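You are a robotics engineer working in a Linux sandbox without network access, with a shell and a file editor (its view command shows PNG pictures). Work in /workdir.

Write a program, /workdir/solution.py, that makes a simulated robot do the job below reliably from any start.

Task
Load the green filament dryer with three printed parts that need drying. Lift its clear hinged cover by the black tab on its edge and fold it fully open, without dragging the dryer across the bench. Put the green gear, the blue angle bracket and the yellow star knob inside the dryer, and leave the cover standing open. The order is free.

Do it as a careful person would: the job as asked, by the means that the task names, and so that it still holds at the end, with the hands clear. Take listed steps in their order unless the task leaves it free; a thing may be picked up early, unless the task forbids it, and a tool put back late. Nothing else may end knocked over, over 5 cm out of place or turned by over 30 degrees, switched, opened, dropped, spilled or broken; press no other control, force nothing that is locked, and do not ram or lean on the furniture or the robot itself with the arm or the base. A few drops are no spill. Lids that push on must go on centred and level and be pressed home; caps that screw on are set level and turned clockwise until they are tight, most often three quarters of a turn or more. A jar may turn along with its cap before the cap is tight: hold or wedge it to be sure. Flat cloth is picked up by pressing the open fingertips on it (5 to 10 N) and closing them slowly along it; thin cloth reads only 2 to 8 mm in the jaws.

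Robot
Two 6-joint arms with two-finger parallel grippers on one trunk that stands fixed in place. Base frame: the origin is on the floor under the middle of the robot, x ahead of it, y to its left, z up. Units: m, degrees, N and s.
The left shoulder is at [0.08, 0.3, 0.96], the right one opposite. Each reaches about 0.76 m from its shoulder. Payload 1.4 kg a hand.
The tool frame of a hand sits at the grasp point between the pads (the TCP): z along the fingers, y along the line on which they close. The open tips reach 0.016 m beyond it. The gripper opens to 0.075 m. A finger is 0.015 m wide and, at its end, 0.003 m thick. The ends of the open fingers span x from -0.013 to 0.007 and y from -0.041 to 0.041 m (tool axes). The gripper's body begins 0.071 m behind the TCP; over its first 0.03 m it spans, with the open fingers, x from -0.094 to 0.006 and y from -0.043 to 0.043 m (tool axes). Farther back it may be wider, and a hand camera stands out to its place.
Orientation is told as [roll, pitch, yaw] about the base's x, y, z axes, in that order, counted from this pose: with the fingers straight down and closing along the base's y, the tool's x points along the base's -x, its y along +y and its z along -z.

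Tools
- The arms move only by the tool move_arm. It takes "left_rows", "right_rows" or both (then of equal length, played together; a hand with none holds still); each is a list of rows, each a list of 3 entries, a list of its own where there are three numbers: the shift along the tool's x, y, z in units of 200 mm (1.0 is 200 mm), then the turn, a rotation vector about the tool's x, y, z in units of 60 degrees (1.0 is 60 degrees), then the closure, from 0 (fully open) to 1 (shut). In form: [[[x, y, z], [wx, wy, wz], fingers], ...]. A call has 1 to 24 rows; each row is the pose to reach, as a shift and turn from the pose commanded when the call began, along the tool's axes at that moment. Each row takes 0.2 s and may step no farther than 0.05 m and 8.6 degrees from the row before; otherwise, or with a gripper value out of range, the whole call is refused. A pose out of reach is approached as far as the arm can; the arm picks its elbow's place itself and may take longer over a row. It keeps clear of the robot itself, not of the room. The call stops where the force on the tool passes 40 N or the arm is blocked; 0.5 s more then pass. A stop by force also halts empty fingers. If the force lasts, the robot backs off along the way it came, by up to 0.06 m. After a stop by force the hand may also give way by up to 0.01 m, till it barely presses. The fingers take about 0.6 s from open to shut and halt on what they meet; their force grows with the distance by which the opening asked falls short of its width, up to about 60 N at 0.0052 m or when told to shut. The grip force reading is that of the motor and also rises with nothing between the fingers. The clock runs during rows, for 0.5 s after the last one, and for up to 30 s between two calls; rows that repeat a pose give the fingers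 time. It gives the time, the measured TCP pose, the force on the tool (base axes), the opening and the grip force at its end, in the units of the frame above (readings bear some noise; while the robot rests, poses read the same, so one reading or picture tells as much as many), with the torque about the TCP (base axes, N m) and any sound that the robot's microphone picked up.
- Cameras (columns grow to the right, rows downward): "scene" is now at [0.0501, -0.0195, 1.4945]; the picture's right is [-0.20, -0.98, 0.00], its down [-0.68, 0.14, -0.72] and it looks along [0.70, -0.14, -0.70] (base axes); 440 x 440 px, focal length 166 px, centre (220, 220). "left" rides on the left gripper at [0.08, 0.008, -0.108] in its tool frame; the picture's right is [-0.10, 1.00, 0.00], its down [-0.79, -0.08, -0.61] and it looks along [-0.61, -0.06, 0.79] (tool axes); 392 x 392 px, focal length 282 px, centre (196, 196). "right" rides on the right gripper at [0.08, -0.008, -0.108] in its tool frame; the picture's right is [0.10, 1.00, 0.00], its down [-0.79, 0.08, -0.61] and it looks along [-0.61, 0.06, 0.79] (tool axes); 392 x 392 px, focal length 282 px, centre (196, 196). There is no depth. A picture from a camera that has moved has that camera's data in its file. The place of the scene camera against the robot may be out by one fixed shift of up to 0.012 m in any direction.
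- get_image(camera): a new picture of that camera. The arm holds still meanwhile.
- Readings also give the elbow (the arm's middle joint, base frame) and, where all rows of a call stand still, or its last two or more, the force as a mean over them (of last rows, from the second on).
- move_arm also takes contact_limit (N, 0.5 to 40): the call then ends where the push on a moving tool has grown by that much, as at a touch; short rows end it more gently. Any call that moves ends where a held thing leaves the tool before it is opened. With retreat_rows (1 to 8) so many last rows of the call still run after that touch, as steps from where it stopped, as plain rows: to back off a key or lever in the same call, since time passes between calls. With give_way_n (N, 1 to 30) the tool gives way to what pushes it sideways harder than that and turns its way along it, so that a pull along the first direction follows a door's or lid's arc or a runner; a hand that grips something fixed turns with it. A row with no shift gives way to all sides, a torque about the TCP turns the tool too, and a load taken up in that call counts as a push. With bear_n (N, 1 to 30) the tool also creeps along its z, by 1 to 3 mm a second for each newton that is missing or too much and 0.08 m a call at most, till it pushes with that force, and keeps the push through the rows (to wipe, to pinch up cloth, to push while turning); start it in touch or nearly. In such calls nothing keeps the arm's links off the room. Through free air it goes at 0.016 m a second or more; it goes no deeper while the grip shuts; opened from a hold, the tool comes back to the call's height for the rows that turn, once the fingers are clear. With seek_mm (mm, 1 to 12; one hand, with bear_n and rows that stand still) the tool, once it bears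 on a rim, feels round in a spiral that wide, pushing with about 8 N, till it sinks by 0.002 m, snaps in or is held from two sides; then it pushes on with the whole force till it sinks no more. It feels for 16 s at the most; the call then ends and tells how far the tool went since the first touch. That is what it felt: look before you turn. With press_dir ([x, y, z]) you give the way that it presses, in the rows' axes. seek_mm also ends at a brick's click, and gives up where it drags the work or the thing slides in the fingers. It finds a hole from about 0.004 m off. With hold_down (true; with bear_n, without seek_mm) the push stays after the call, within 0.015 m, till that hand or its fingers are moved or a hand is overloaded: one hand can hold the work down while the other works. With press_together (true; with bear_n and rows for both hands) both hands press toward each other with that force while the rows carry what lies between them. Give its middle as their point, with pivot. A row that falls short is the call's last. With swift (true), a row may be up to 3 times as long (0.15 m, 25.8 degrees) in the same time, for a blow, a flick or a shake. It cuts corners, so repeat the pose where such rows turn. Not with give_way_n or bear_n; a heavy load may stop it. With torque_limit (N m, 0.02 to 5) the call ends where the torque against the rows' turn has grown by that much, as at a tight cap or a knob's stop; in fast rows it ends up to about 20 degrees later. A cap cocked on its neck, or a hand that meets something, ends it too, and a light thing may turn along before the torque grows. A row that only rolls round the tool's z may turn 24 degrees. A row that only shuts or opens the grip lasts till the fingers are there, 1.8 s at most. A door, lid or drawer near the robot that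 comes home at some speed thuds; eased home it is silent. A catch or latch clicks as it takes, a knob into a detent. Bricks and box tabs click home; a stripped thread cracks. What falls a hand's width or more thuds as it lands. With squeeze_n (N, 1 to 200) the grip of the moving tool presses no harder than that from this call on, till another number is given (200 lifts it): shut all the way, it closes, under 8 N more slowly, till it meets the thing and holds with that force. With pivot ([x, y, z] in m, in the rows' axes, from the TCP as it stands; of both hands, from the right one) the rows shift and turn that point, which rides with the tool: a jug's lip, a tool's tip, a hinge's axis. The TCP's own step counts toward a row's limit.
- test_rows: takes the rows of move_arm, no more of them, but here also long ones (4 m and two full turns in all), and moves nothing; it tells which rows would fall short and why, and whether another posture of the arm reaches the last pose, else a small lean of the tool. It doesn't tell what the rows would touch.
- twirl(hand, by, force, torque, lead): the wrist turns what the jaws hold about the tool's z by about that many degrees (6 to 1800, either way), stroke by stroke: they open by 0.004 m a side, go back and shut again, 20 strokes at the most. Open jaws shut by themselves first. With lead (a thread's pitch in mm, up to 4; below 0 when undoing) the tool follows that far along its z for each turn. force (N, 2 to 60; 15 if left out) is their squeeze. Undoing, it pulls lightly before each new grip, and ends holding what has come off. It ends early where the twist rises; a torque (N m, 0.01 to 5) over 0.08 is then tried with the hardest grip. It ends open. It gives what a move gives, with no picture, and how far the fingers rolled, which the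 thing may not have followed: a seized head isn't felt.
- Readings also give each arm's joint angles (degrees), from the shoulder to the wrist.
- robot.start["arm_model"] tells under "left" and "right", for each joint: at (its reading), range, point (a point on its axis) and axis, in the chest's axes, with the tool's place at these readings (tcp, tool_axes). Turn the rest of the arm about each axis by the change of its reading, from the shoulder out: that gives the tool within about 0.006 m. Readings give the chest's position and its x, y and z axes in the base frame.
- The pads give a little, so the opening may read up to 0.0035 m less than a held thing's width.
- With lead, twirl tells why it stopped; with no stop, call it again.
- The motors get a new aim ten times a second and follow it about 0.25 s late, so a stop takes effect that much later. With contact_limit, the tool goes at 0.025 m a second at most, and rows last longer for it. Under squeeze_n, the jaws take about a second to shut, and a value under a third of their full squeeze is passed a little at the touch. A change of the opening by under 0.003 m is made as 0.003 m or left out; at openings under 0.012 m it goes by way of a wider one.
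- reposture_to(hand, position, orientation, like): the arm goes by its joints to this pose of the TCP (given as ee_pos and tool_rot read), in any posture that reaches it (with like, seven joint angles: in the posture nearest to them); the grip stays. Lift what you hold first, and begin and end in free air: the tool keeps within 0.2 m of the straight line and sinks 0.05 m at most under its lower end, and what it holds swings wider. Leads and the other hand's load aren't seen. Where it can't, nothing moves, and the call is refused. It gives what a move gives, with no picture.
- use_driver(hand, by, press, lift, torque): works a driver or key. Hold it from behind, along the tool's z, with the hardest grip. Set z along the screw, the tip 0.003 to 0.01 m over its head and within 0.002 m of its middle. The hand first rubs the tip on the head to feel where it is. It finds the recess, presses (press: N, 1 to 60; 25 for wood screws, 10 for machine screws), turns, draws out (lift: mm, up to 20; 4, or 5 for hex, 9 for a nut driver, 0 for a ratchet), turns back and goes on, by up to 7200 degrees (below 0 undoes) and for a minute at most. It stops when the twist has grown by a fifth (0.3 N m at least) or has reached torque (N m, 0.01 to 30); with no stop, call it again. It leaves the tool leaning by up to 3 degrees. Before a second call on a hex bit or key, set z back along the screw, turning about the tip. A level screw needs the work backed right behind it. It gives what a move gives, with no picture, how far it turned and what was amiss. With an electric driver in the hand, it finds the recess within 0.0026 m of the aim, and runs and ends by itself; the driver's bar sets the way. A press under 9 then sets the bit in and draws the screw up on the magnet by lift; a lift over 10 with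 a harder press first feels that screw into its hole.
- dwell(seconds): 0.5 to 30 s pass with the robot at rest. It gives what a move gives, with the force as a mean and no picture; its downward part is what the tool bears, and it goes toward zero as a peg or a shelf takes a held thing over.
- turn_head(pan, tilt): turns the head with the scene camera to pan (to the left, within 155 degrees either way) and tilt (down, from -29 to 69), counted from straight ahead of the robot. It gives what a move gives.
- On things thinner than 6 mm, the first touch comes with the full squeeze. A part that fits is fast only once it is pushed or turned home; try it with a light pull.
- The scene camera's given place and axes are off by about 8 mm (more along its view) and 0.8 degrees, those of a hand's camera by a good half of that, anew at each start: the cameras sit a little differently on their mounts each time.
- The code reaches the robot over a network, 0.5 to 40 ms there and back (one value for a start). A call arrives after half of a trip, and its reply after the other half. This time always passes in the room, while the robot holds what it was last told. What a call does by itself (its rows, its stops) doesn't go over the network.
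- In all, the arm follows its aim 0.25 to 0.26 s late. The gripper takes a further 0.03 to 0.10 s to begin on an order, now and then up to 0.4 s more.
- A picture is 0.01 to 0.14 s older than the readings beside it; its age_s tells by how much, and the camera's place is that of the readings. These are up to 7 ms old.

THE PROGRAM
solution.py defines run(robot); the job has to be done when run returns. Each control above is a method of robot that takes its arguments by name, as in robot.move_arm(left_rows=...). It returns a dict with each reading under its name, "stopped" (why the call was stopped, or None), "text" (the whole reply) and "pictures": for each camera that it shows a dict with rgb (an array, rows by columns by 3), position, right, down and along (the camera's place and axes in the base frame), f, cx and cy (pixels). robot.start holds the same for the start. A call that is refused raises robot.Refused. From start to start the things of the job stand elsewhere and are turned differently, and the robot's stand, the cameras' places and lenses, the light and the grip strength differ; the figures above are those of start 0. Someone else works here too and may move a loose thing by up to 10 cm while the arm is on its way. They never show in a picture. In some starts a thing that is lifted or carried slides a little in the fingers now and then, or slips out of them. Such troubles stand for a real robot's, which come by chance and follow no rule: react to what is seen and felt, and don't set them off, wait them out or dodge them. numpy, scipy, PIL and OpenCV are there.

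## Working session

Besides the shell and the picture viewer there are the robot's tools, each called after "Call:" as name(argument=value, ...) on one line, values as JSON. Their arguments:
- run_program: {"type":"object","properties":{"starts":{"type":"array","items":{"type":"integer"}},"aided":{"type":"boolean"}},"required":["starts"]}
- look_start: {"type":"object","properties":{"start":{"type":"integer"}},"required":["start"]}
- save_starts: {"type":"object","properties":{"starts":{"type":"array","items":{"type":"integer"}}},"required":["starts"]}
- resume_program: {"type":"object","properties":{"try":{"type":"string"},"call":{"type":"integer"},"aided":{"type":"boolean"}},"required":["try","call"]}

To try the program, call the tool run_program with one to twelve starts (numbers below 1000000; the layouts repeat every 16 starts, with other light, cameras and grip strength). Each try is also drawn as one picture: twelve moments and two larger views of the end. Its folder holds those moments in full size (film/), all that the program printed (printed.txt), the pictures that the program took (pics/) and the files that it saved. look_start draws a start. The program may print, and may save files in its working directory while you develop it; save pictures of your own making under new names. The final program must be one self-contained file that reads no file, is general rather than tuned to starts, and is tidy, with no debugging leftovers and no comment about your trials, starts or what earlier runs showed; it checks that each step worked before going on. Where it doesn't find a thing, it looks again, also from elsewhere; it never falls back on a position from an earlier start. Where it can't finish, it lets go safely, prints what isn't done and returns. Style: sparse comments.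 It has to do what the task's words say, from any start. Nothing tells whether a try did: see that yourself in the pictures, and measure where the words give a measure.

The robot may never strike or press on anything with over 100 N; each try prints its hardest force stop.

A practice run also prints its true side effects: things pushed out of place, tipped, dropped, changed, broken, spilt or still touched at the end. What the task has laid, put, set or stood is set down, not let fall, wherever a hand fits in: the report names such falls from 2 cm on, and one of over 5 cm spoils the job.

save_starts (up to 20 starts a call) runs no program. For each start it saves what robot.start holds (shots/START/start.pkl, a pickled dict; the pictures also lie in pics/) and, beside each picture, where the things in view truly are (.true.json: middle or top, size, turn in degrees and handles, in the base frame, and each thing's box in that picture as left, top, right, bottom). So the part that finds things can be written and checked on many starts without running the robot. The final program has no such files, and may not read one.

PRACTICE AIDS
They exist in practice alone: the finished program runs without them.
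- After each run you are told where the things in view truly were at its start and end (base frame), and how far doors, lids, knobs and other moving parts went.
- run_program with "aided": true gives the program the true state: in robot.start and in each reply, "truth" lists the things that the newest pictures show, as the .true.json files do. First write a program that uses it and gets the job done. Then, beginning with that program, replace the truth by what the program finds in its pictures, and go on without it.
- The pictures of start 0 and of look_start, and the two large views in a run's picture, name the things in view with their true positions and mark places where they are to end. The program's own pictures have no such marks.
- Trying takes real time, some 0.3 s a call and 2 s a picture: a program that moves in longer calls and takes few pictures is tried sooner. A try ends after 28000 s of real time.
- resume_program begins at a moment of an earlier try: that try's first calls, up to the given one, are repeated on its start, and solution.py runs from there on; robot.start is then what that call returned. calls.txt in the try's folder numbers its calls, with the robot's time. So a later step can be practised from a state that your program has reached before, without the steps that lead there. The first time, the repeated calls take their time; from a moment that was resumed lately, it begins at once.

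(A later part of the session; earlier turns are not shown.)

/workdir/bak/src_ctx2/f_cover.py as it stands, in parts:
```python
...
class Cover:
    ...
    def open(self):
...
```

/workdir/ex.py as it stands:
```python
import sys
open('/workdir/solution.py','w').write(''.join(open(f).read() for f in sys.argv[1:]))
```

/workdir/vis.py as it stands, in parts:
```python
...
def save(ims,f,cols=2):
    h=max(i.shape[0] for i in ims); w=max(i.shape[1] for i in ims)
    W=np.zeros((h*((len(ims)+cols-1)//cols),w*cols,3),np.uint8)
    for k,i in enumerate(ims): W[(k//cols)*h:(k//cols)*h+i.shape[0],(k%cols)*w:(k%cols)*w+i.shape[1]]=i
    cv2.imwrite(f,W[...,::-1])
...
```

Call:
run_program(starts=[1012,1013,1014,1015,20431,77702,153365,318820,504871,642213,800026,993337])

```text
start 1012: the program ran to its end; ended at 224 s after 131 calls; force stops 0; side effects: none; picture: runs/039_start1012/film.png
truly, at the start (base frame, m): filament dryer lid middle [0.52, -0.05, 0.955], turned to -0.0 degrees (shut 0.0, open 98.0); plastic gear middle [0.38, -0.25, 0.858], turned -172.0 degrees; filament dryer well top [0.525, -0.05, 0.88], turned -90.0 degrees; plastic bracket middle [0.332, 0.12, 0.868], turned -2.0 degrees; yellow knob middle [0.542, 0.178, 0.867], turned -144.0 degrees; filament dryer middle [0.503, -0.05, 0.885], turned -90.0 degrees; plywood blank middle [0.354, -0.36, 0.853], turned -91.0 degrees; laser engraver switch middle [0.428, -0.28, 0.905], turned to -7.0 degrees (shut -7.0, open 7.0); filament spool middle [0.419, 0.355, 0.882], turned 157.0 degrees; filament dryer heat dial middle [0.341, -0.134, 0.878], turned to 0.0 degrees (shut 0.0, open 120.0); plywood blank middle [0.354, -0.472, 0.853], turned -87.0 degrees; filament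 dryer switch middle [0.344, 0.04, 0.882], turned to -7.0 degrees (shut -7.0, open 7.0); laser engraver start key middle [0.431, -0.52, 0.905], slid to -0.0 (shut 0.0, open 0.002); plywood blank middle [0.354, -0.584, 0.853], turned -93.0 degrees; filament dryer cord middle [0.699, -0.046, 0.881]; filament dryer plug middle [0.77, -0.05, 0.871], turned -90.0 degrees
truly, at the end (base frame, m): filament dryer lid middle [0.709, -0.05, 1.051], turned to 98.0 degrees (shut 0.0, open 98.0); plastic gear middle [0.468, -0.113, 0.888], turned 153.0 degrees; filament dryer well top [0.525, -0.05, 0.88], turned -90.0 degrees; plastic bracket middle [0.466, 0.014, 0.898], turned -59.0 degrees; yellow knob middle [0.466, -0.048, 0.897], turned 165.0 degrees; filament dryer middle [0.503, -0.05, 0.885], turned -90.0 degrees; plywood blank middle [0.354, -0.472, 0.853], turned -87.0 degrees; plywood blank middle [0.354, -0.584, 0.853], turned -93.0 degrees; laser engraver start key middle [0.431, -0.52, 0.905], slid to -0.0 (shut 0.0, open 0.002); laser engraver stop key middle [0.431, -0.57, 0.905], slid to -0.0 (shut 0.0, open 0.002); plywood blank middle [0.354, -0.36, 0.853], turned -91.0 degrees; filament spool middle [0.419, 0.355, 0.882], turned 157.0 degrees; laser engraver switch middle [0.428, -0.28, 0.905], turned to -7.0 degrees (shut -7.0, open 7.0); filament dryer heat dial middle [0.341, -0.134, 0.878], turned to 0.0 degrees (shut 0.0, open 120.0)
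truly, parts that move: filament dryer lid turns from 0 (shut) to 98 (open) degrees: -0 at the start, -0 to 98 on the way, 98 at the end; laser engraver switch turns from -7 (shut) to 7 (open) degrees: -7 at the start, -7 to -7 on the way, -7 at the end; filament dryer heat dial turns from 0 (shut) to 120 (open) degrees: 0 at the start, 0 to 0 on the way, 0 at the end; filament dryer switch turns from -7 (shut) to 7 (open) degrees: -7 at the start, -7 to -7 on the way, -7 at the end; laser engraver start key slides from 0 (shut) to 2 (open) mm: -0 at the start, -0 to -0 on the way, -0 at the end; laser engraver lid turns from 0 (shut) to 88 (open) degrees: 0 at the start, 0 to 0 on the way, 0 at the end; filament printer bed slides from -85 (shut) to 15 (open) mm: 0 at the start, 0 to 0 on the way, 0 at the end; laser engraver stop key slides from 0 (shut) to 2 (open) mm: -0 at the start, -0 to -0 on the way, -0 at the end

start 1013: the program ran to its end; ended at 183 s after 98 calls; force stops 0; side effects: none; picture: runs/039_start1013/film.png
truly, at the start (base frame, m): filament dryer lid middle [0.555, -0.016, 0.955], turned to -0.0 degrees (shut 0.0, open 98.0); plastic gear middle [0.447, -0.203, 0.858], turned -132.0 degrees; filament dryer well top [0.56, -0.016, 0.88], turned -93.0 degrees; plastic bracket middle [0.405, 0.154, 0.868], turned 9.0 degrees; yellow knob middle [0.574, 0.189, 0.867], turned -166.0 degrees; filament dryer middle [0.538, -0.015, 0.885], turned -93.0 degrees; plywood blank middle [0.404, -0.31, 0.853], turned -91.0 degrees; plywood blank middle [0.404, -0.422, 0.853], turned -87.0 degrees; filament spool middle [0.469, 0.405, 0.882], turned 157.0 degrees; filament dryer heat dial middle [0.372, -0.09, 0.878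], turned to 0.0 degrees (shut 0.0, open 120.0); filament dryer switch middle [0.384, 0.084, 0.882], turned to -7.0 degrees (shut -7.0, open 7.0); plywood blank middle [0.404, -0.534, 0.853], turned -93.0 degrees; laser engraver lid middle [0.707, -0.41, 0.987], turned to 0.0 degrees (shut 0.0, open 88.0)
truly, at the end (base frame, m): filament dryer lid middle [0.743, -0.025, 1.051], turned to 98.0 degrees (shut 0.0, open 98.0); plastic gear middle [0.503, -0.076, 0.888], turned -133.0 degrees; filament dryer well top [0.56, -0.016, 0.88], turned -93.0 degrees; plastic bracket middle [0.503, -0.016, 0.898], turned -10.0 degrees; yellow knob middle [0.498, 0.051, 0.897], turned 177.0 degrees; filament dryer middle [0.538, -0.015, 0.885], turned -93.0 degrees; plywood blank middle [0.404, -0.534, 0.853], turned -93.0 degrees; plywood blank middle [0.404, -0.422, 0.853], turned -87.0 degrees; laser engraver stop key middle [0.481, -0.52, 0.905], slid to -0.0 (shut 0.0, open 0.002); filament spool middle [0.469, 0.405, 0.882], turned 157.0 degrees; laser engraver start key middle [0.481, -0.47, 0.905], slid to -0.0 (shut 0.0, open 0.002); plywood blank middle [0.404, -0.31, 0.853], turned -91.0 degrees
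truly, parts that move: filament dryer lid turns from 0 (shut) to 98 (open) degrees: -0 at the start, -0 to 98 on the way, 98 at the end; filament dryer heat dial turns from 0 (shut) to 120 (open) degrees: 0 at the start, 0 to 0 on the way, 0 at the end; filament dryer switch turns from -7 (shut) to 7 (open) degrees: -7 at the start, -7 to -7 on the way, -7 at the end; laser engraver lid turns from 0 (shut) to 88 (open) degrees: 0 at the start, 0 to 0 on the way, 0 at the end; laser engraver switch turns from -7 (shut) to 7 (open) degrees: -7 at the start, -7 to -7 on the way, -7 at the end; filament printer bed slides from -85 (shut) to 15 (open) mm: 0 at the start, 0 to 0 on the way, 0 at the end; filament printer print head slides from -90 (shut) to 90 (open) mm: 0 at the start, 0 to 0 on the way, 0 at the end; laser engraver stop key slides from 0 (shut) to 2 (open) mm: -0 at the start, -0 to -0 on the way, -0 at the end

start 1014: the program ran to its end; ended at 194 s after 105 calls; force stops 0; side effects: none; picture: runs/039_start1014/film.png
truly, at the start (base frame, m): filament dryer lid middle [0.556, 0.001, 0.955], turned to -0.0 degrees (shut 0.0, open 98.0); plastic gear middle [0.434, -0.219, 0.858], turned 23.0 degrees; filament dryer well top [0.561, 0.001, 0.88], turned -88.0 degrees; plastic bracket middle [0.415, 0.219, 0.868], turned 157.0 degrees; yellow knob middle [0.586, 0.17, 0.867], turned -88.0 degrees; filament dryer middle [0.539, 0.001, 0.885], turned -88.0 degrees; plywood blank middle [0.454, -0.31, 0.853], turned -91.0 degrees; plywood blank middle [0.454, -0.422, 0.853], turned -87.0 degrees; laser engraver switch middle [0.528, -0.23, 0.905], turned to -7.0 degrees (shut -7.0, open 7.0); filament dryer heat dial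 middle [0.379, -0.088, 0.878], turned to 0.0 degrees (shut 0.0, open 120.0); filament dryer switch middle [0.378, 0.086, 0.882], turned to -7.0 degrees (shut -7.0, open 7.0); filament spool middle [0.519, 0.405, 0.882], turned 157.0 degrees; plywood blank middle [0.454, -0.534, 0.853], turned -93.0 degrees; laser engraver lid middle [0.757, -0.41, 0.987], turned to 0.0 degrees (shut 0.0, open 88.0)
truly, at the end (base frame, m): filament dryer lid middle [0.744, 0.007, 1.051], turned to 98.0 degrees (shut 0.0, open 98.0); plastic gear middle [0.51, -0.062, 0.888], turned 27.0 degrees; filament dryer well top [0.561, 0.002, 0.88], turned -88.0 degrees; plastic bracket middle [0.503, 0.061, 0.898], turned 150.0 degrees; yellow knob middle [0.501, -0.003, 0.897], turned -70.0 degrees; filament dryer middle [0.539, 0.001, 0.885], turned -88.0 degrees; plywood blank middle [0.454, -0.534, 0.853], turned -93.0 degrees; plywood blank middle [0.454, -0.422, 0.853], turned -87.0 degrees; laser engraver stop key middle [0.531, -0.52, 0.905], slid to -0.0 (shut 0.0, open 0.002); laser engraver start key middle [0.531, -0.47, 0.905], slid to -0.0 (shut 0.0, open 0.002); plywood blank middle [0.454, -0.31, 0.853], turned -91.0 degrees; filament spool middle [0.519, 0.405, 0.882], turned 157.0 degrees; laser engraver switch middle [0.528, -0.23, 0.905], turned to -7.0 degrees (shut -7.0, open 7.0)
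truly, parts that move: filament dryer lid turns from 0 (shut) to 98 (open) degrees: -0 at the start, -0 to 98 on the way, 98 at the end; laser engraver switch turns from -7 (shut) to 7 (open) degrees: -7 at the start, -7 to -7 on the way, -7 at the end; filament dryer heat dial turns from 0 (shut) to 120 (open) degrees: 0 at the start, 0 to 0 on the way, 0 at the end; filament dryer switch turns from -7 (shut) to 7 (open) degrees: -7 at the start, -7 to -7 on the way, -7 at the end; laser engraver lid turns from 0 (shut) to 88 (open) degrees: 0 at the start, 0 to 0 on the way, 0 at the end; laser engraver start key slides from 0 (shut) to 2 (open) mm: -0 at the start, -0 to -0 on the way, -0 at the end; laser engraver stop key slides from 0 (shut) to 2 (open) mm: -0 at the start, -0 to -0 on the way, -0 at the end; filament printer switch turns from -7 (shut) to 7 (open) degrees: -7 at the start, -7 to -7 on the way, -7 at the end

start 1015: the program ran to its end; ended at 187 s after 103 calls; force stops 0; side effects: none; picture: runs/039_start1015/film.png
truly, at the start (base frame, m): filament dryer lid middle [0.581, -0.004, 0.955], turned to -0.0 degrees (shut 0.0, open 98.0); plastic gear middle [0.45, -0.223, 0.858], turned 92.0 degrees; filament dryer well top [0.586, -0.005, 0.88], turned -97.0 degrees; plastic bracket middle [0.433, 0.187, 0.868], turned -171.0 degrees; yellow knob middle [0.607, 0.217, 0.867], turned 154.0 degrees; filament dryer middle [0.564, -0.002, 0.885], turned -97.0 degrees; plywood blank middle [0.404, -0.31, 0.853], turned -91.0 degrees; plywood blank middle [0.404, -0.422, 0.853], turned -87.0 degrees; filament spool middle [0.469, 0.405, 0.882], turned 157.0 degrees; filament dryer switch middle [0.417, 0.106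, 0.882], turned to -7.0 degrees (shut -7.0, open 7.0); filament dryer heat dial middle [0.393, -0.066, 0.878], turned to 0.0 degrees (shut 0.0, open 120.0); plywood blank middle [0.404, -0.534, 0.853], turned -93.0 degrees; laser engraver lid middle [0.707, -0.41, 0.987], turned to 0.0 degrees (shut 0.0, open 88.0)
truly, at the end (base frame, m): filament dryer lid middle [0.768, -0.027, 1.051], turned to 98.0 degrees (shut 0.0, open 98.0); plastic gear middle [0.525, -0.06, 0.888], turned 137.0 degrees; filament dryer well top [0.586, -0.005, 0.88], turned -97.0 degrees; plastic bracket middle [0.538, 0.064, 0.898], turned 155.0 degrees; yellow knob middle [0.525, 0.004, 0.897], turned 130.0 degrees; filament dryer middle [0.564, -0.002, 0.885], turned -97.0 degrees; plywood blank middle [0.404, -0.534, 0.853], turned -93.0 degrees; plywood blank middle [0.404, -0.422, 0.853], turned -87.0 degrees; laser engraver stop key middle [0.481, -0.52, 0.905], slid to -0.0 (shut 0.0, open 0.002); laser engraver start key middle [0.481, -0.47, 0.905], slid to -0.0 (shut 0.0, open 0.002); filament spool middle [0.469, 0.405, 0.882], turned 157.0 degrees; plywood blank middle [0.404, -0.31, 0.853], turned -91.0 degrees; laser engraver switch middle [0.478, -0.23, 0.905], turned to -7.0 degrees (shut -7.0, open 7.0)
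truly, parts that move: filament dryer lid turns from 0 (shut) to 98 (open) degrees: -0 at the start, -0 to 98 on the way, 98 at the end; filament dryer switch turns from -7 (shut) to 7 (open) degrees: -7 at the start, -7 to -7 on the way, -7 at the end; filament dryer heat dial turns from 0 (shut) to 120 (open) degrees: 0 at the start, 0 to 0 on the way, 0 at the end; laser engraver lid turns from 0 (shut) to 88 (open) degrees: 0 at the start, 0 to 0 on the way, 0 at the end; laser engraver switch turns from -7 (shut) to 7 (open) degrees: -7 at the start, -7 to -7 on the way, -7 at the end; filament printer bed slides from -85 (shut) to 15 (open) mm: 0 at the start, 0 to 0 on the way, 0 at the end; filament printer print head slides from -90 (shut) to 90 (open) mm: 0 at the start, 0 to 0 on the way, 0 at the end; filament printer gantry slides from -92 (shut) to 50 (open) mm: -0 at the start, -0 to -0 on the way, -0 at the end

start 20431: the program ran to its end; ended at 182 s after 99 calls; force stops 0; side effects: none; picture: runs/039_start20431/film.png
truly, at the start (base frame, m): filament dryer lid middle [0.57, 0.0, 0.955], turned to -0.0 degrees (shut 0.0, open 98.0); plastic gear middle [0.426, -0.198, 0.858], turned -93.0 degrees; filament dryer well top [0.575, 0.0, 0.88], turned -90.0 degrees; plastic bracket middle [0.508, 0.232, 0.868], turned 151.0 degrees; yellow knob middle [0.507, 0.163, 0.867], turned 135.0 degrees; filament dryer middle [0.553, 0.0, 0.885], turned -90.0 degrees; plywood blank middle [0.404, -0.31, 0.853], turned -91.0 degrees; plywood blank middle [0.404, -0.422, 0.853], turned -87.0 degrees; filament spool middle [0.469, 0.405, 0.882], turned 157.0 degrees; filament dryer switch middle [0.394, 0.09, 0.882], turned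 to -7.0 degrees (shut -7.0, open 7.0); filament dryer heat dial middle [0.391, -0.084, 0.878], turned to 0.0 degrees (shut 0.0, open 120.0); plywood blank middle [0.404, -0.534, 0.853], turned -93.0 degrees; laser engraver lid middle [0.707, -0.41, 0.987], turned to 0.0 degrees (shut 0.0, open 88.0)
truly, at the end (base frame, m): filament dryer lid middle [0.759, 0.0, 1.051], turned to 98.0 degrees (shut 0.0, open 98.0); plastic gear middle [0.521, 0.003, 0.888], turned -88.0 degrees; filament dryer well top [0.575, 0.0, 0.88], turned -90.0 degrees; plastic bracket middle [0.575, 0.063, 0.898], turned 156.0 degrees; yellow knob middle [0.52, 0.06, 0.897], turned 139.0 degrees; filament dryer middle [0.553, 0.0, 0.885], turned -90.0 degrees; plywood blank middle [0.404, -0.534, 0.853], turned -93.0 degrees; plywood blank middle [0.404, -0.422, 0.853], turned -87.0 degrees; laser engraver stop key middle [0.481, -0.52, 0.905], slid to -0.0 (shut 0.0, open 0.002); laser engraver start key middle [0.481, -0.47, 0.905], slid to -0.0 (shut 0.0, open 0.002); filament spool middle [0.469, 0.405, 0.882], turned 157.0 degrees; plywood blank middle [0.404, -0.31, 0.853], turned -91.0 degrees
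truly, parts that move: filament dryer lid turns from 0 (shut) to 98 (open) degrees: -0 at the start, -0 to 98 on the way, 98 at the end; filament dryer switch turns from -7 (shut) to 7 (open) degrees: -7 at the start, -7 to -7 on the way, -7 at the end; filament dryer heat dial turns from 0 (shut) to 120 (open) degrees: 0 at the start, 0 to 0 on the way, 0 at the end; laser engraver lid turns from 0 (shut) to 88 (open) degrees: 0 at the start, 0 to 0 on the way, 0 at the end; laser engraver switch turns from -7 (shut) to 7 (open) degrees: -7 at the start, -7 to -7 on the way, -7 at the end; filament printer bed slides from -85 (shut) to 15 (open) mm: 0 at the start, 0 to 0 on the way, 0 at the end; laser engraver stop key slides from 0 (shut) to 2 (open) mm: -0 at the start, -0 to -0 on the way, -0 at the end; laser engraver start key slides from 0 (shut) to 2 (open) mm: -0 at the start, -0 to -0 on the way, -0 at the end

start 77702: the program ran to its end; ended at 130 s after 50 calls; force stops 0; side effects: none; picture: runs/039_start77702/film.png
truly, at the start (base frame, m): filament dryer lid middle [0.556, 0.001, 0.955], turned to -0.0 degrees (shut 0.0, open 98.0); plastic gear middle [0.434, -0.219, 0.858], turned 23.0 degrees; filament dryer well top [0.561, 0.001, 0.88], turned -88.0 degrees; plastic bracket middle [0.415, 0.219, 0.868], turned 157.0 degrees; filament dryer middle [0.539, 0.001, 0.885], turned -88.0 degrees; plywood blank middle [0.454, -0.31, 0.853], turned -91.0 degrees; plywood blank middle [0.454, -0.422, 0.853], turned -87.0 degrees; laser engraver start key middle [0.531, -0.47, 0.905], slid to -0.0 (shut 0.0, open 0.002); filament dryer switch middle [0.378, 0.086, 0.882], turned to -7.0 degrees (shut -7.0, open 7.0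); filament spool middle [0.519, 0.405, 0.882], turned 157.0 degrees; plywood blank middle [0.454, -0.534, 0.853], turned -93.0 degrees; laser engraver lid middle [0.757, -0.41, 0.987], turned to 0.0 degrees (shut 0.0, open 88.0)
truly, at the end (base frame, m): filament dryer lid middle [0.556, 0.001, 0.955], turned to -0.0 degrees (shut 0.0, open 98.0); plastic gear middle [0.434, -0.219, 0.858], turned 23.0 degrees; filament dryer well top [0.561, 0.001, 0.88], turned -88.0 degrees; plastic bracket middle [0.415, 0.219, 0.868], turned 157.0 degrees; yellow knob middle [0.586, 0.17, 0.867], turned -88.0 degrees; filament dryer middle [0.539, 0.001, 0.885], turned -88.0 degrees; plywood blank middle [0.454, -0.534, 0.853], turned -93.0 degrees; plywood blank middle [0.454, -0.422, 0.853], turned -87.0 degrees; laser engraver stop key middle [0.531, -0.52, 0.905], slid to -0.0 (shut 0.0, open 0.002); laser engraver start key middle [0.531, -0.47, 0.905], slid to -0.0 (shut 0.0, open 0.002); plywood blank middle [0.454, -0.31, 0.853], turned -91.0 degrees; filament spool middle [0.519, 0.405, 0.882], turned 157.0 degrees; laser engraver switch middle [0.528, -0.23, 0.905], turned to -7.0 degrees (shut -7.0, open 7.0)
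truly, parts that move: filament dryer lid turns from 0 (shut) to 98 (open) degrees: -0 at the start, -0 to -0 on the way, -0 at the end; laser engraver start key slides from 0 (shut) to 2 (open) mm: -0 at the start, -0 to -0 on the way, -0 at the end; filament dryer switch turns from -7 (shut) to 7 (open) degrees: -7 at the start, -7 to -7 on the way, -7 at the end; laser engraver lid turns from 0 (shut) to 88 (open) degrees: 0 at the start, 0 to 0 on the way, 0 at the end; laser engraver switch turns from -7 (shut) to 7 (open) degrees: -7 at the start, -7 to -7 on the way, -7 at the end; laser engraver stop key slides from 0 (shut) to 2 (open) mm: -0 at the start, -0 to -0 on the way, -0 at the end; filament dryer heat dial turns from 0 (shut) to 120 (open) degrees: 0 at the start, 0 to 0 on the way, 0 at the end; filament printer switch turns from -7 (shut) to 7 (open) degrees: -7 at the start, -7 to -7 on the way, -7 at the end
Stopped: the cover is not open: it does not stay open.
Not done: opening the cover (the work stopped before it).
Not done: putting the green gear in (the work stopped before it).
Not done: putting the blue angle bracket in (the work stopped before it).
Not done: putting the yellow star knob in (the work stopped before it).

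start 153365: the program ran to its end; ended at 184 s after 103 calls; force stops 0; side effects: none; picture: runs/039_start153365/film.png
truly, at the start (base frame, m): filament dryer lid middle [0.555, -0.016, 0.955], turned to -0.0 degrees (shut 0.0, open 98.0); plastic gear middle [0.447, -0.203, 0.858], turned -132.0 degrees; plastic bracket middle [0.405, 0.154, 0.868], turned 9.0 degrees; yellow knob middle [0.574, 0.189, 0.867], turned -166.0 degrees; filament dryer middle [0.538, -0.015, 0.885], turned -93.0 degrees; plywood blank middle [0.404, -0.31, 0.853], turned -91.0 degrees; plywood blank middle [0.404, -0.422, 0.853], turned -87.0 degrees; laser engraver switch middle [0.478, -0.23, 0.905], turned to -7.0 degrees (shut -7.0, open 7.0); filament spool middle [0.469, 0.405, 0.882], turned 157.0 degrees; filament dryer heat dial middle [0.372, -0.09, 0.878], turned to 0.0 degrees (shut 0.0, open 120.0); filament dryer switch middle [0.384, 0.084, 0.882], turned to -7.0 degrees (shut -7.0, open 7.0); plywood blank middle [0.404, -0.534, 0.853], turned -93.0 degrees; laser engraver lid middle [0.707, -0.41, 0.987], turned to 0.0 degrees (shut 0.0, open 88.0)
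truly, at the end (base frame, m): filament dryer lid middle [0.743, -0.025, 1.051], turned to 98.0 degrees (shut 0.0, open 98.0); plastic gear middle [0.504, -0.079, 0.888], turned -133.0 degrees; filament dryer well top [0.56, -0.016, 0.88], turned -93.0 degrees; plastic bracket middle [0.503, -0.015, 0.898], turned -10.0 degrees; yellow knob middle [0.5, 0.049, 0.897], turned -178.0 degrees; filament dryer middle [0.538, -0.015, 0.885], turned -93.0 degrees; plywood blank middle [0.404, -0.534, 0.853], turned -93.0 degrees; plywood blank middle [0.404, -0.422, 0.853], turned -87.0 degrees; laser engraver stop key middle [0.481, -0.52, 0.905], slid to -0.0 (shut 0.0, open 0.002); laser engraver start key middle [0.481, -0.47, 0.905], slid to -0.0 (shut 0.0, open 0.002); filament spool middle [0.469, 0.405, 0.882], turned 157.0 degrees; plywood blank middle [0.404, -0.31, 0.853], turned -91.0 degrees; laser engraver switch middle [0.478, -0.23, 0.905], turned to -7.0 degrees (shut -7.0, open 7.0)
truly, parts that move: filament dryer lid turns from 0 (shut) to 98 (open) degrees: -0 at the start, -0 to 98 on the way, 98 at the end; laser engraver switch turns from -7 (shut) to 7 (open) degrees: -7 at the start, -7 to -7 on the way, -7 at the end; filament dryer heat dial turns from 0 (shut) to 120 (open) degrees: 0 at the start, 0 to 0 on the way, 0 at the end; filament dryer switch turns from -7 (shut) to 7 (open) degrees: -7 at the start, -7 to -7 on the way, -7 at the end; laser engraver lid turns from 0 (shut) to 88 (open) degrees: 0 at the start, 0 to 0 on the way, 0 at the end; laser engraver stop key slides from 0 (shut) to 2 (open) mm: -0 at the start, -0 to -0 on the way, -0 at the end; laser engraver start key slides from 0 (shut) to 2 (open) mm: -0 at the start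, -0 to -0 on the way, -0 at the end; fume filter switch turns from -7 (shut) to 7 (open) degrees: -7 at the start, -7 to -7 on the way, -7 at the end

start 318820: the program ran to its end; ended at 187 s after 108 calls; force stops 0; side effects: none; picture: runs/039_start318820/film.png
truly, at the start (base frame, m): filament dryer lid middle [0.52, -0.05, 0.955], turned to -0.0 degrees (shut 0.0, open 98.0); plastic gear middle [0.38, -0.25, 0.858], turned -172.0 degrees; plastic bracket middle [0.332, 0.12, 0.868], turned -2.0 degrees; yellow knob middle [0.542, 0.178, 0.867], turned -144.0 degrees; filament dryer middle [0.503, -0.05, 0.885], turned -90.0 degrees; plywood blank middle [0.354, -0.36, 0.853], turned -91.0 degrees; laser engraver switch middle [0.428, -0.28, 0.905], turned to -7.0 degrees (shut -7.0, open 7.0); filament spool middle [0.419, 0.355, 0.882], turned 157.0 degrees; filament dryer heat dial middle [0.341, -0.134, 0.878], turned to 0.0 degrees (shut 0.0, open 120.0); plywood blank middle [0.354, -0.472, 0.853], turned -87.0 degrees; filament dryer switch middle [0.344, 0.04, 0.882], turned to -7.0 degrees (shut -7.0, open 7.0); plywood blank middle [0.354, -0.584, 0.853], turned -93.0 degrees; filament printer bed middle [0.629, 0.53, 0.928], slid to 0.0 (shut -0.085, open 0.015); filament dryer plug middle [0.77, -0.05, 0.871], turned -90.0 degrees; laser engraver lid middle [0.657, -0.46, 0.987], turned to 0.0 degrees (shut 0.0, open 88.0); filament printer print head middle [0.678, 0.53, 1.071], slid to 0.0 (shut -0.09, open 0.09)
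truly, at the end (base frame, m): filament dryer lid middle [0.709, -0.05, 1.051], turned to 98.0 degrees (shut 0.0, open 98.0); plastic gear middle [0.469, -0.109, 0.888], turned 116.0 degrees; filament dryer well top [0.525, -0.05, 0.88], turned -90.0 degrees; plastic bracket middle [0.464, 0.012, 0.898], turned -59.0 degrees; yellow knob middle [0.462, -0.047, 0.897], turned 165.0 degrees; filament dryer middle [0.503, -0.05, 0.885], turned -90.0 degrees; plywood blank middle [0.354, -0.472, 0.853], turned -87.0 degrees; plywood blank middle [0.354, -0.584, 0.853], turned -93.0 degrees; laser engraver start key middle [0.431, -0.52, 0.905], slid to -0.0 (shut 0.0, open 0.002); laser engraver stop key middle [0.431, -0.57, 0.905], slid to -0.0 (shut 0.0, open 0.002); plywood blank middle [0.354, -0.36, 0.853], turned -91.0 degrees; filament spool middle [0.419, 0.355, 0.882], turned 157.0 degrees; laser engraver switch middle [0.428, -0.28, 0.905], turned to -7.0 degrees (shut -7.0, open 7.0); filament dryer heat dial middle [0.341, -0.134, 0.878], turned to 0.0 degrees (shut 0.0, open 120.0); filament printer bed middle [0.629, 0.53, 0.928], slid to 0.0 (shut -0.085, open 0.015)
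truly, parts that move: filament dryer lid turns from 0 (shut) to 98 (open) degrees: -0 at the start, -0 to 98 on the way, 98 at the end; laser engraver switch turns from -7 (shut) to 7 (open) degrees: -7 at the start, -7 to -7 on the way, -7 at the end; filament dryer heat dial turns from 0 (shut) to 120 (open) degrees: 0 at the start, 0 to 0 on the way, 0 at the end; filament dryer switch turns from -7 (shut) to 7 (open) degrees: -7 at the start, -7 to -7 on the way, -7 at the end; filament printer bed slides from -85 (shut) to 15 (open) mm: 0 at the start, 0 to 0 on the way, 0 at the end; laser engraver lid turns from 0 (shut) to 88 (open) degrees: 0 at the start, 0 to 0 on the way, 0 at the end; filament printer print head slides from -90 (shut) to 90 (open) mm: 0 at the start, 0 to 0 on the way, 0 at the end; laser engraver start key slides from 0 (shut) to 2 (open) mm: -0 at the start, -0 to -0 on the way, -0 at the end

start 504871: the program ran to its end; ended at 185 s after 101 calls; force stops 0; side effects: none; picture: runs/039_start504871/film.png
truly, at the start (base frame, m): filament dryer lid middle [0.581, -0.004, 0.955], turned to -0.0 degrees (shut 0.0, open 98.0); plastic gear middle [0.45, -0.223, 0.858], turned 92.0 degrees; filament dryer well top [0.586, -0.005, 0.88], turned -97.0 degrees; plastic bracket middle [0.433, 0.187, 0.868], turned -171.0 degrees; yellow knob middle [0.607, 0.217, 0.867], turned 154.0 degrees; filament dryer middle [0.564, -0.002, 0.885], turned -97.0 degrees; plywood blank middle [0.404, -0.31, 0.853], turned -91.0 degrees; plywood blank middle [0.404, -0.422, 0.853], turned -87.0 degrees; filament spool middle [0.469, 0.405, 0.882], turned 157.0 degrees; filament dryer heat dial middle [0.393, -0.066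, 0.878], turned to 0.0 degrees (shut 0.0, open 120.0); plywood blank middle [0.404, -0.534, 0.853], turned -93.0 degrees; laser engraver lid middle [0.707, -0.41, 0.987], turned to 0.0 degrees (shut 0.0, open 88.0)
truly, at the end (base frame, m): filament dryer lid middle [0.768, -0.027, 1.051], turned to 98.0 degrees (shut 0.0, open 98.0); plastic gear middle [0.524, -0.06, 0.888], turned 134.0 degrees; filament dryer well top [0.586, -0.005, 0.88], turned -97.0 degrees; plastic bracket middle [0.535, 0.066, 0.898], turned 154.0 degrees; yellow knob middle [0.529, 0.001, 0.897], turned 131.0 degrees; filament dryer middle [0.564, -0.002, 0.885], turned -97.0 degrees; plywood blank middle [0.404, -0.534, 0.853], turned -93.0 degrees; plywood blank middle [0.404, -0.422, 0.853], turned -87.0 degrees; laser engraver stop key middle [0.481, -0.52, 0.905], slid to -0.0 (shut 0.0, open 0.002); laser engraver start key middle [0.481, -0.47, 0.905], slid to -0.0 (shut 0.0, open 0.002); filament spool middle [0.469, 0.405, 0.882], turned 157.0 degrees; plywood blank middle [0.404, -0.31, 0.853], turned -91.0 degrees
truly, parts that move: filament dryer lid turns from 0 (shut) to 98 (open) degrees: -0 at the start, -0 to 98 on the way, 98 at the end; filament dryer heat dial turns from 0 (shut) to 120 (open) degrees: 0 at the start, 0 to 0 on the way, 0 at the end; laser engraver lid turns from 0 (shut) to 88 (open) degrees: 0 at the start, 0 to 0 on the way, 0 at the end; laser engraver start key slides from 0 (shut) to 2 (open) mm: -0 at the start, -0 to -0 on the way, -0 at the end; laser engraver switch turns from -7 (shut) to 7 (open) degrees: -7 at the start, -7 to -7 on the way, -7 at the end; filament dryer switch turns from -7 (shut) to 7 (open) degrees: -7 at the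 start, -7 to -7 on the way, -7 at the end; filament printer bed slides from -85 (shut) to 15 (open) mm: 0 at the start, 0 to 0 on the way, 0 at the end; filament printer print head slides from -90 (shut) to 90 (open) mm: 0 at the start, 0 to 0 on the way, 0 at the end

start 642213: the program ran to its end; ended at 180 s after 100 calls; force stops 0; side effects: none; picture: runs/039_start642213/film.png
truly, at the start (base frame, m): filament dryer lid middle [0.555, -0.016, 0.955], turned to -0.0 degrees (shut 0.0, open 98.0); plastic gear middle [0.447, -0.203, 0.858], turned -132.0 degrees; filament dryer well top [0.56, -0.016, 0.88], turned -93.0 degrees; plastic bracket middle [0.405, 0.154, 0.868], turned 9.0 degrees; yellow knob middle [0.574, 0.189, 0.867], turned -166.0 degrees; filament dryer middle [0.538, -0.015, 0.885], turned -93.0 degrees; plywood blank middle [0.404, -0.31, 0.853], turned -91.0 degrees; plywood blank middle [0.404, -0.422, 0.853], turned -87.0 degrees; laser engraver switch middle [0.478, -0.23, 0.905], turned to -7.0 degrees (shut -7.0, open 7.0); filament spool middle [0.469, 0.405, 0.882], turned 157.0 degrees; filament dryer heat dial middle [0.372, -0.09, 0.878], turned to 0.0 degrees (shut 0.0, open 120.0); filament dryer switch middle [0.384, 0.084, 0.882], turned to -7.0 degrees (shut -7.0, open 7.0); plywood blank middle [0.404, -0.534, 0.853], turned -93.0 degrees; laser engraver lid middle [0.707, -0.41, 0.987], turned to 0.0 degrees (shut 0.0, open 88.0)
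truly, at the end (base frame, m): filament dryer lid middle [0.743, -0.026, 1.051], turned to 98.0 degrees (shut 0.0, open 98.0); plastic gear middle [0.505, -0.079, 0.888], turned -133.0 degrees; filament dryer well top [0.56, -0.016, 0.88], turned -93.0 degrees; plastic bracket middle [0.502, -0.017, 0.898], turned -10.0 degrees; yellow knob middle [0.5, 0.048, 0.897], turned -179.0 degrees; filament dryer middle [0.538, -0.015, 0.885], turned -93.0 degrees; plywood blank middle [0.404, -0.534, 0.853], turned -93.0 degrees; plywood blank middle [0.404, -0.422, 0.853], turned -87.0 degrees; laser engraver stop key middle [0.481, -0.52, 0.905], slid to -0.0 (shut 0.0, open 0.002); laser engraver start key middle [0.481, -0.47, 0.905], slid to -0.0 (shut 0.0, open 0.002); filament spool middle [0.469, 0.405, 0.882], turned 157.0 degrees; plywood blank middle [0.404, -0.31, 0.853], turned -91.0 degrees; laser engraver switch middle [0.478, -0.23, 0.905], turned to -7.0 degrees (shut -7.0, open 7.0)
truly, parts that move: filament dryer lid turns from 0 (shut) to 98 (open) degrees: -0 at the start, -0 to 98 on the way, 98 at the end; laser engraver switch turns from -7 (shut) to 7 (open) degrees: -7 at the start, -7 to -7 on the way, -7 at the end; filament dryer heat dial turns from 0 (shut) to 120 (open) degrees: 0 at the start, 0 to 0 on the way, 0 at the end; filament dryer switch turns from -7 (shut) to 7 (open) degrees: -7 at the start, -7 to -7 on the way, -7 at the end; laser engraver lid turns from 0 (shut) to 88 (open) degrees: 0 at the start, 0 to 0 on the way, 0 at the end; laser engraver stop key slides from 0 (shut) to 2 (open) mm: -0 at the start, -0 to -0 on the way, -0 at the end; laser engraver start key slides from 0 (shut) to 2 (open) mm: -0 at the start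, -0 to -0 on the way, -0 at the end; fume filter switch turns from -7 (shut) to 7 (open) degrees: -7 at the start, -7 to -7 on the way, -7 at the end

start 800026: the program ran to its end; ended at 186 s after 101 calls; force stops 0; side effects: none; picture: runs/039_start800026/film.png
truly, at the start (base frame, m): filament dryer lid middle [0.57, 0.0, 0.955], turned to -0.0 degrees (shut 0.0, open 98.0); plastic gear middle [0.42, -0.18, 0.858], turned -28.0 degrees; plastic bracket middle [0.354, 0.086, 0.868], turned -37.0 degrees; yellow knob middle [0.517, 0.213, 0.867], turned -119.0 degrees; filament dryer middle [0.553, 0.0, 0.885], turned -90.0 degrees; plywood blank middle [0.404, -0.31, 0.853], turned -91.0 degrees; plywood blank middle [0.404, -0.422, 0.853], turned -87.0 degrees; laser engraver switch middle [0.478, -0.23, 0.905], turned to -7.0 degrees (shut -7.0, open 7.0); filament spool middle [0.469, 0.405, 0.882], turned 157.0 degrees; filament dryer switch middle [0.394, 0.09, 0.882], turned to -7.0 degrees (shut -7.0, open 7.0); filament dryer heat dial middle [0.391, -0.084, 0.878], turned to 0.0 degrees (shut 0.0, open 120.0); plywood blank middle [0.404, -0.534, 0.853], turned -93.0 degrees; laser engraver lid middle [0.707, -0.41, 0.987], turned to 0.0 degrees (shut 0.0, open 88.0)
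truly, at the end (base frame, m): filament dryer lid middle [0.759, 0.0, 1.051], turned to 98.0 degrees (shut 0.0, open 98.0); plastic gear middle [0.526, -0.003, 0.888], turned -50.0 degrees; filament dryer well top [0.575, 0.0, 0.88], turned -90.0 degrees; plastic bracket middle [0.515, 0.06, 0.898], turned -2.0 degrees; yellow knob middle [0.514, -0.067, 0.897], turned -146.0 degrees; filament dryer middle [0.553, 0.0, 0.885], turned -90.0 degrees; plywood blank middle [0.404, -0.534, 0.853], turned -93.0 degrees; plywood blank middle [0.404, -0.422, 0.853], turned -87.0 degrees; laser engraver stop key middle [0.481, -0.52, 0.905], slid to -0.0 (shut 0.0, open 0.002); laser engraver start key middle [0.481, -0.47, 0.905], slid to -0.0 (shut 0.0, open 0.002); filament spool middle [0.469, 0.405, 0.882], turned 157.0 degrees; plywood blank middle [0.404, -0.31, 0.853], turned -91.0 degrees; laser engraver switch middle [0.478, -0.23, 0.905], turned to -7.0 degrees (shut -7.0, open 7.0)
truly, parts that move: filament dryer lid turns from 0 (shut) to 98 (open) degrees: -0 at the start, -0 to 98 on the way, 98 at the end; laser engraver switch turns from -7 (shut) to 7 (open) degrees: -7 at the start, -7 to -7 on the way, -7 at the end; filament dryer switch turns from -7 (shut) to 7 (open) degrees: -7 at the start, -7 to -7 on the way, -7 at the end; filament dryer heat dial turns from 0 (shut) to 120 (open) degrees: 0 at the start, 0 to 0 on the way, 0 at the end; laser engraver lid turns from 0 (shut) to 88 (open) degrees: 0 at the start, 0 to 0 on the way, 0 at the end; laser engraver stop key slides from 0 (shut) to 2 (open) mm: -0 at the start, -0 to -0 on the way, -0 at the end; laser engraver start key slides from 0 (shut) to 2 (open) mm: -0 at the start, -0 to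 -0 on the way, -0 at the end; fume filter switch turns from -7 (shut) to 7 (open) degrees: -7 at the start, -7 to -7 on the way, -7 at the end

start 993337: the program ran to its end; ended at 181 s after 99 calls; force stops 0; side effects: none; picture: runs/039_start993337/film.png
truly, at the start (base frame, m): filament dryer lid middle [0.57, 0.05, 0.955], turned to -0.0 degrees (shut 0.0, open 98.0); plastic gear middle [0.366, -0.137, 0.858], turned -89.0 degrees; filament dryer well top [0.575, 0.05, 0.88], turned -90.0 degrees; plastic bracket middle [0.432, 0.279, 0.868], turned -22.0 degrees; yellow knob middle [0.417, 0.217, 0.867], turned 128.0 degrees; filament dryer middle [0.553, 0.05, 0.885], turned -90.0 degrees; plywood blank middle [0.404, -0.26, 0.853], turned -91.0 degrees; plywood blank middle [0.404, -0.372, 0.853], turned -87.0 degrees; filament spool middle [0.469, 0.455, 0.882], turned 157.0 degrees; plywood blank middle [0.404, -0.484, 0.853], turned -93.0 degrees; laser engraver start key middle [0.481, -0.42, 0.905], slid to -0.0 (shut 0.0, open 0.002); filament dryer heat dial middle [0.391, -0.034, 0.878], turned to 0.0 degrees (shut 0.0, open 120.0); laser engraver lid middle [0.707, -0.36, 0.987], turned to 0.0 degrees (shut 0.0, open 88.0); filament printer bed middle [0.679, 0.63, 0.928], slid to 0.0 (shut -0.085, open 0.015)
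truly, at the end (base frame, m): filament dryer lid middle [0.759, 0.05, 1.051], turned to 98.0 degrees (shut 0.0, open 98.0); plastic gear middle [0.52, -0.013, 0.888], turned -110.0 degrees; filament dryer well top [0.575, 0.05, 0.88], turned -90.0 degrees; plastic bracket middle [0.516, 0.11, 0.898], turned -46.0 degrees; yellow knob middle [0.572, 0.11, 0.897], turned 133.0 degrees; filament dryer middle [0.553, 0.05, 0.885], turned -90.0 degrees; plywood blank middle [0.404, -0.484, 0.853], turned -93.0 degrees; filament spool middle [0.469, 0.455, 0.882], turned 157.0 degrees; plywood blank middle [0.404, -0.372, 0.853], turned -87.0 degrees; laser engraver stop key middle [0.481, -0.47, 0.905], slid to -0.0 (shut 0.0, open 0.002); plywood blank middle [0.404, -0.26, 0.853], turned -91.0 degrees
truly, parts that move: filament dryer lid turns from 0 (shut) to 98 (open) degrees: -0 at the start, -0 to 98 on the way, 98 at the end; laser engraver start key slides from 0 (shut) to 2 (open) mm: -0 at the start, -0 to -0 on the way, -0 at the end; filament dryer heat dial turns from 0 (shut) to 120 (open) degrees: 0 at the start, 0 to 0 on the way, 0 at the end; laser engraver lid turns from 0 (shut) to 88 (open) degrees: 0 at the start, 0 to 0 on the way, 0 at the end; filament printer bed slides from -85 (shut) to 15 (open) mm: 0 at the start, 0 to 0 on the way, 0 at the end; laser engraver switch turns from -7 (shut) to 7 (open) degrees: -7 at the start, -7 to -7 on the way, -7 at the end; filament dryer switch turns from -7 (shut) to 7 (open) degrees: -7 at the start, -7 to -7 on the way, -7 at the end; filament printer print head slides from -90 (shut) to 90 (open) mm: 0 at the start, 0 to 0 on the way, 0 at the end
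```

```bash
cd /workdir; python3 ex.py src/*.py dev.py; awk '{printf "%s %s%s | ", $1,$2,$4}' runs/039_start77702/calls.txt; ls runs/039_start77702/pics | head -30 | tr '\n' ' '
```

```text
1 1.2move_arm | 2 3.6move_arm | 3 3.6get_image | 4 4.1get_image | 5 6.7move_arm | 6 6.7get_image | 7 14.6move_arm | 8 15.3move_arm | 9 19.7move_arm | 10 20.6move_arm | 11 21.5move_arm | 12 26.3move_arm | 13 27.2move_arm | 14 28.5move_arm | 15 35.6move_arm | 16 37.3move_arm | 17 37.3get_image | 18 46.3move_arm | 19 47.0move_arm | 20 51.8move_arm | 21 52.7move_arm | 22 53.6move_arm | 23 58.4move_arm | 24 59.3move_arm | 25 60.6move_arm | 26 67.0move_arm | 27 68.8move_arm | 28 68.8get_image | 29 77.5move_arm | 30 78.2move_arm | 31 82.5move_arm | 32 83.4move_arm | 33 84.3move_arm | 34 89.1move_arm | 35 90.0move_arm | 36 91.3move_arm | 37 97.5move_arm | 38 99.3move_arm | 39 99.3get_image | 40 107.7move_arm | 41 108.4move_arm | 42 112.8move_arm | 43 113.7move_arm | 44 114.6move_arm | 45 119.4move_arm | 46 120.3move_arm | 47 121.6move_arm | 48 128.3move_arm | 49 130.0move_arm | 50 130.0get_image | 000_left.json 000_left.png 000_right.json 000_right.png 000_scene.json 000_scene.png 003_left.json 003_left.png 004_right.json 004_right.png 007_scene.json 007_scene.png 022_scene.json 022_scene.png 037_scene.json 037_scene.png 052_scene.json 052_scene.png 067_scene.json 067_scene.png 
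```

Call:
run_program(starts=[77702], aided=true)

```text
start 77702: the program ran to its end; ended at 131 s after 50 calls; force stops 0; side effects: none; picture: runs/040_start77702/film.png
truly, at the start (base frame, m): filament dryer lid middle [0.556, 0.001, 0.955], turned to -0.0 degrees (shut 0.0, open 98.0); plastic gear middle [0.434, -0.219, 0.858], turned 23.0 degrees; filament dryer well top [0.561, 0.001, 0.88], turned -88.0 degrees; plastic bracket middle [0.415, 0.219, 0.868], turned 157.0 degrees; filament dryer middle [0.539, 0.001, 0.885], turned -88.0 degrees; plywood blank middle [0.454, -0.31, 0.853], turned -91.0 degrees; plywood blank middle [0.454, -0.422, 0.853], turned -87.0 degrees; laser engraver start key middle [0.531, -0.47, 0.905], slid to -0.0 (shut 0.0, open 0.002); filament dryer switch middle [0.378, 0.086, 0.882], turned to -7.0 degrees (shut -7.0, open 7.0); filament spool middle [0.519, 0.405, 0.882], turned 157.0 degrees; plywood blank middle [0.454, -0.534, 0.853], turned -93.0 degrees; laser engraver lid middle [0.757, -0.41, 0.987], turned to 0.0 degrees (shut 0.0, open 88.0)
truly, at the end (base frame, m): filament dryer lid middle [0.556, 0.001, 0.955], turned to -0.0 degrees (shut 0.0, open 98.0); plastic gear middle [0.434, -0.219, 0.858], turned 23.0 degrees; filament dryer well top [0.561, 0.001, 0.88], turned -88.0 degrees; plastic bracket middle [0.415, 0.219, 0.868], turned 157.0 degrees; yellow knob middle [0.586, 0.17, 0.867], turned -88.0 degrees; filament dryer middle [0.539, 0.001, 0.885], turned -88.0 degrees; plywood blank middle [0.454, -0.534, 0.853], turned -93.0 degrees; plywood blank middle [0.454, -0.422, 0.853], turned -87.0 degrees; laser engraver stop key middle [0.531, -0.52, 0.905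], slid to -0.0 (shut 0.0, open 0.002); laser engraver start key middle [0.531, -0.47, 0.905], slid to -0.0 (shut 0.0, open 0.002); plywood blank middle [0.454, -0.31, 0.853], turned -91.0 degrees; filament spool middle [0.519, 0.405, 0.882], turned 157.0 degrees; laser engraver switch middle [0.528, -0.23, 0.905], turned to -7.0 degrees (shut -7.0, open 7.0)
truly, parts that move: filament dryer lid turns from 0 (shut) to 98 (open) degrees: -0 at the start, -0 to -0 on the way, -0 at the end; laser engraver start key slides from 0 (shut) to 2 (open) mm: -0 at the start, -0 to -0 on the way, -0 at the end; filament dryer switch turns from -7 (shut) to 7 (open) degrees: -7 at the start, -7 to -7 on the way, -7 at the end; laser engraver lid turns from 0 (shut) to 88 (open) degrees: 0 at the start, 0 to 0 on the way, 0 at the end; laser engraver switch turns from -7 (shut) to 7 (open) degrees: -7 at the start, -7 to -7 on the way, -7 at the end; laser engraver stop key slides from 0 (shut) to 2 (open) mm: -0 at the start, -0 to -0 on the way, -0 at the end; filament dryer heat dial turns from 0 (shut) to 120 (open) degrees: 0 at the start, 0 to 0 on the way, 0 at the end; filament printer switch turns from -7 (shut) to 7 (open) degrees: -7 at the start, -7 to -7 on the way, -7 at the end
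F: the cover is not open: it does not stay open
Stopped: the cover is not open: it does not stay open.
Not done: opening the cover (the work stopped before it).
Not done: putting the green gear in (the work stopped before it).
Not done: putting the blue angle bracket in (the work stopped before it).
Not done: putting the yellow star knob in (the work stopped before it).
calls 50 pics 7 clock 131.4
```

```bash
cd /workdir; grep -n "cover_angle" runs/040_start77702/dev.txt | head -9 | cut -c1-170; F=$(grep "cover_angle" runs/040_start77702/dev.txt | awk '$6>0.7 {printf "runs/040_start77702/fit%03d.jpg\n",$2}' | head -1); echo $F; python3 -c "
from PIL import Image; Image.open('$F').resize((700,700)).save('/tmp/m.png')"
```

```text
20:   fit 13 load_dryer>open_cover>cover_angle dark share 0.38 at [0.7244 0.005  0.9511] moved [23.8 -0.5 31.1] [ 0.   0.1 -0. ]
21:   fit 14 load_dryer>open_cover>cover_angle dark share 0.78 at [0.6987 0.0016 0.915 ] moved [-2.  -3.8 -5. ] [ 0.  0. -0.]
42:   fit 26 load_dryer>open_cover>cover_angle dark share 0.34 at [ 0.729  -0.0047  0.9475] moved [ 28.3 -10.1  27.5] [ 0.1  0.1 -0. ]
43:   fit 27 load_dryer>open_cover>cover_angle dark share 0.79 at [0.6987 0.0015 0.915 ] moved [-2. -4. -5.] [ 0.  0. -0.]
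64:   fit 39 load_dryer>open_cover>cover_angle dark share 0.39 at [0.724  0.0059 0.9516] moved [23.3  0.4 31.6] [ 0.   0.1 -0. ]
65:   fit 40 load_dryer>open_cover>cover_angle dark share 0.79 at [0.6984 0.0018 0.9151] moved [-2.3 -3.6 -4.9] [ 0.  0. -0.]
86:   fit 52 load_dryer>open_cover>cover_angle dark share 0.40 at [0.724  0.0058 0.9515] moved [23.3  0.3 31.5] [ 0.   0.1 -0. ]
87:   fit 53 load_dryer>open_cover>cover_angle dark share 0.79 at [0.6985 0.0015 0.9151] moved [-2.1 -4.  -4.9] [ 0.  0. -0.]
108:   fit 65 load_dryer>open_cover>cover_angle dark share 0.38 at [0.724  0.006  0.9515] moved [23.3  0.5 31.5] [ 0.   0.1 -0. ]
runs/040_start77702/fit014.jpg
```

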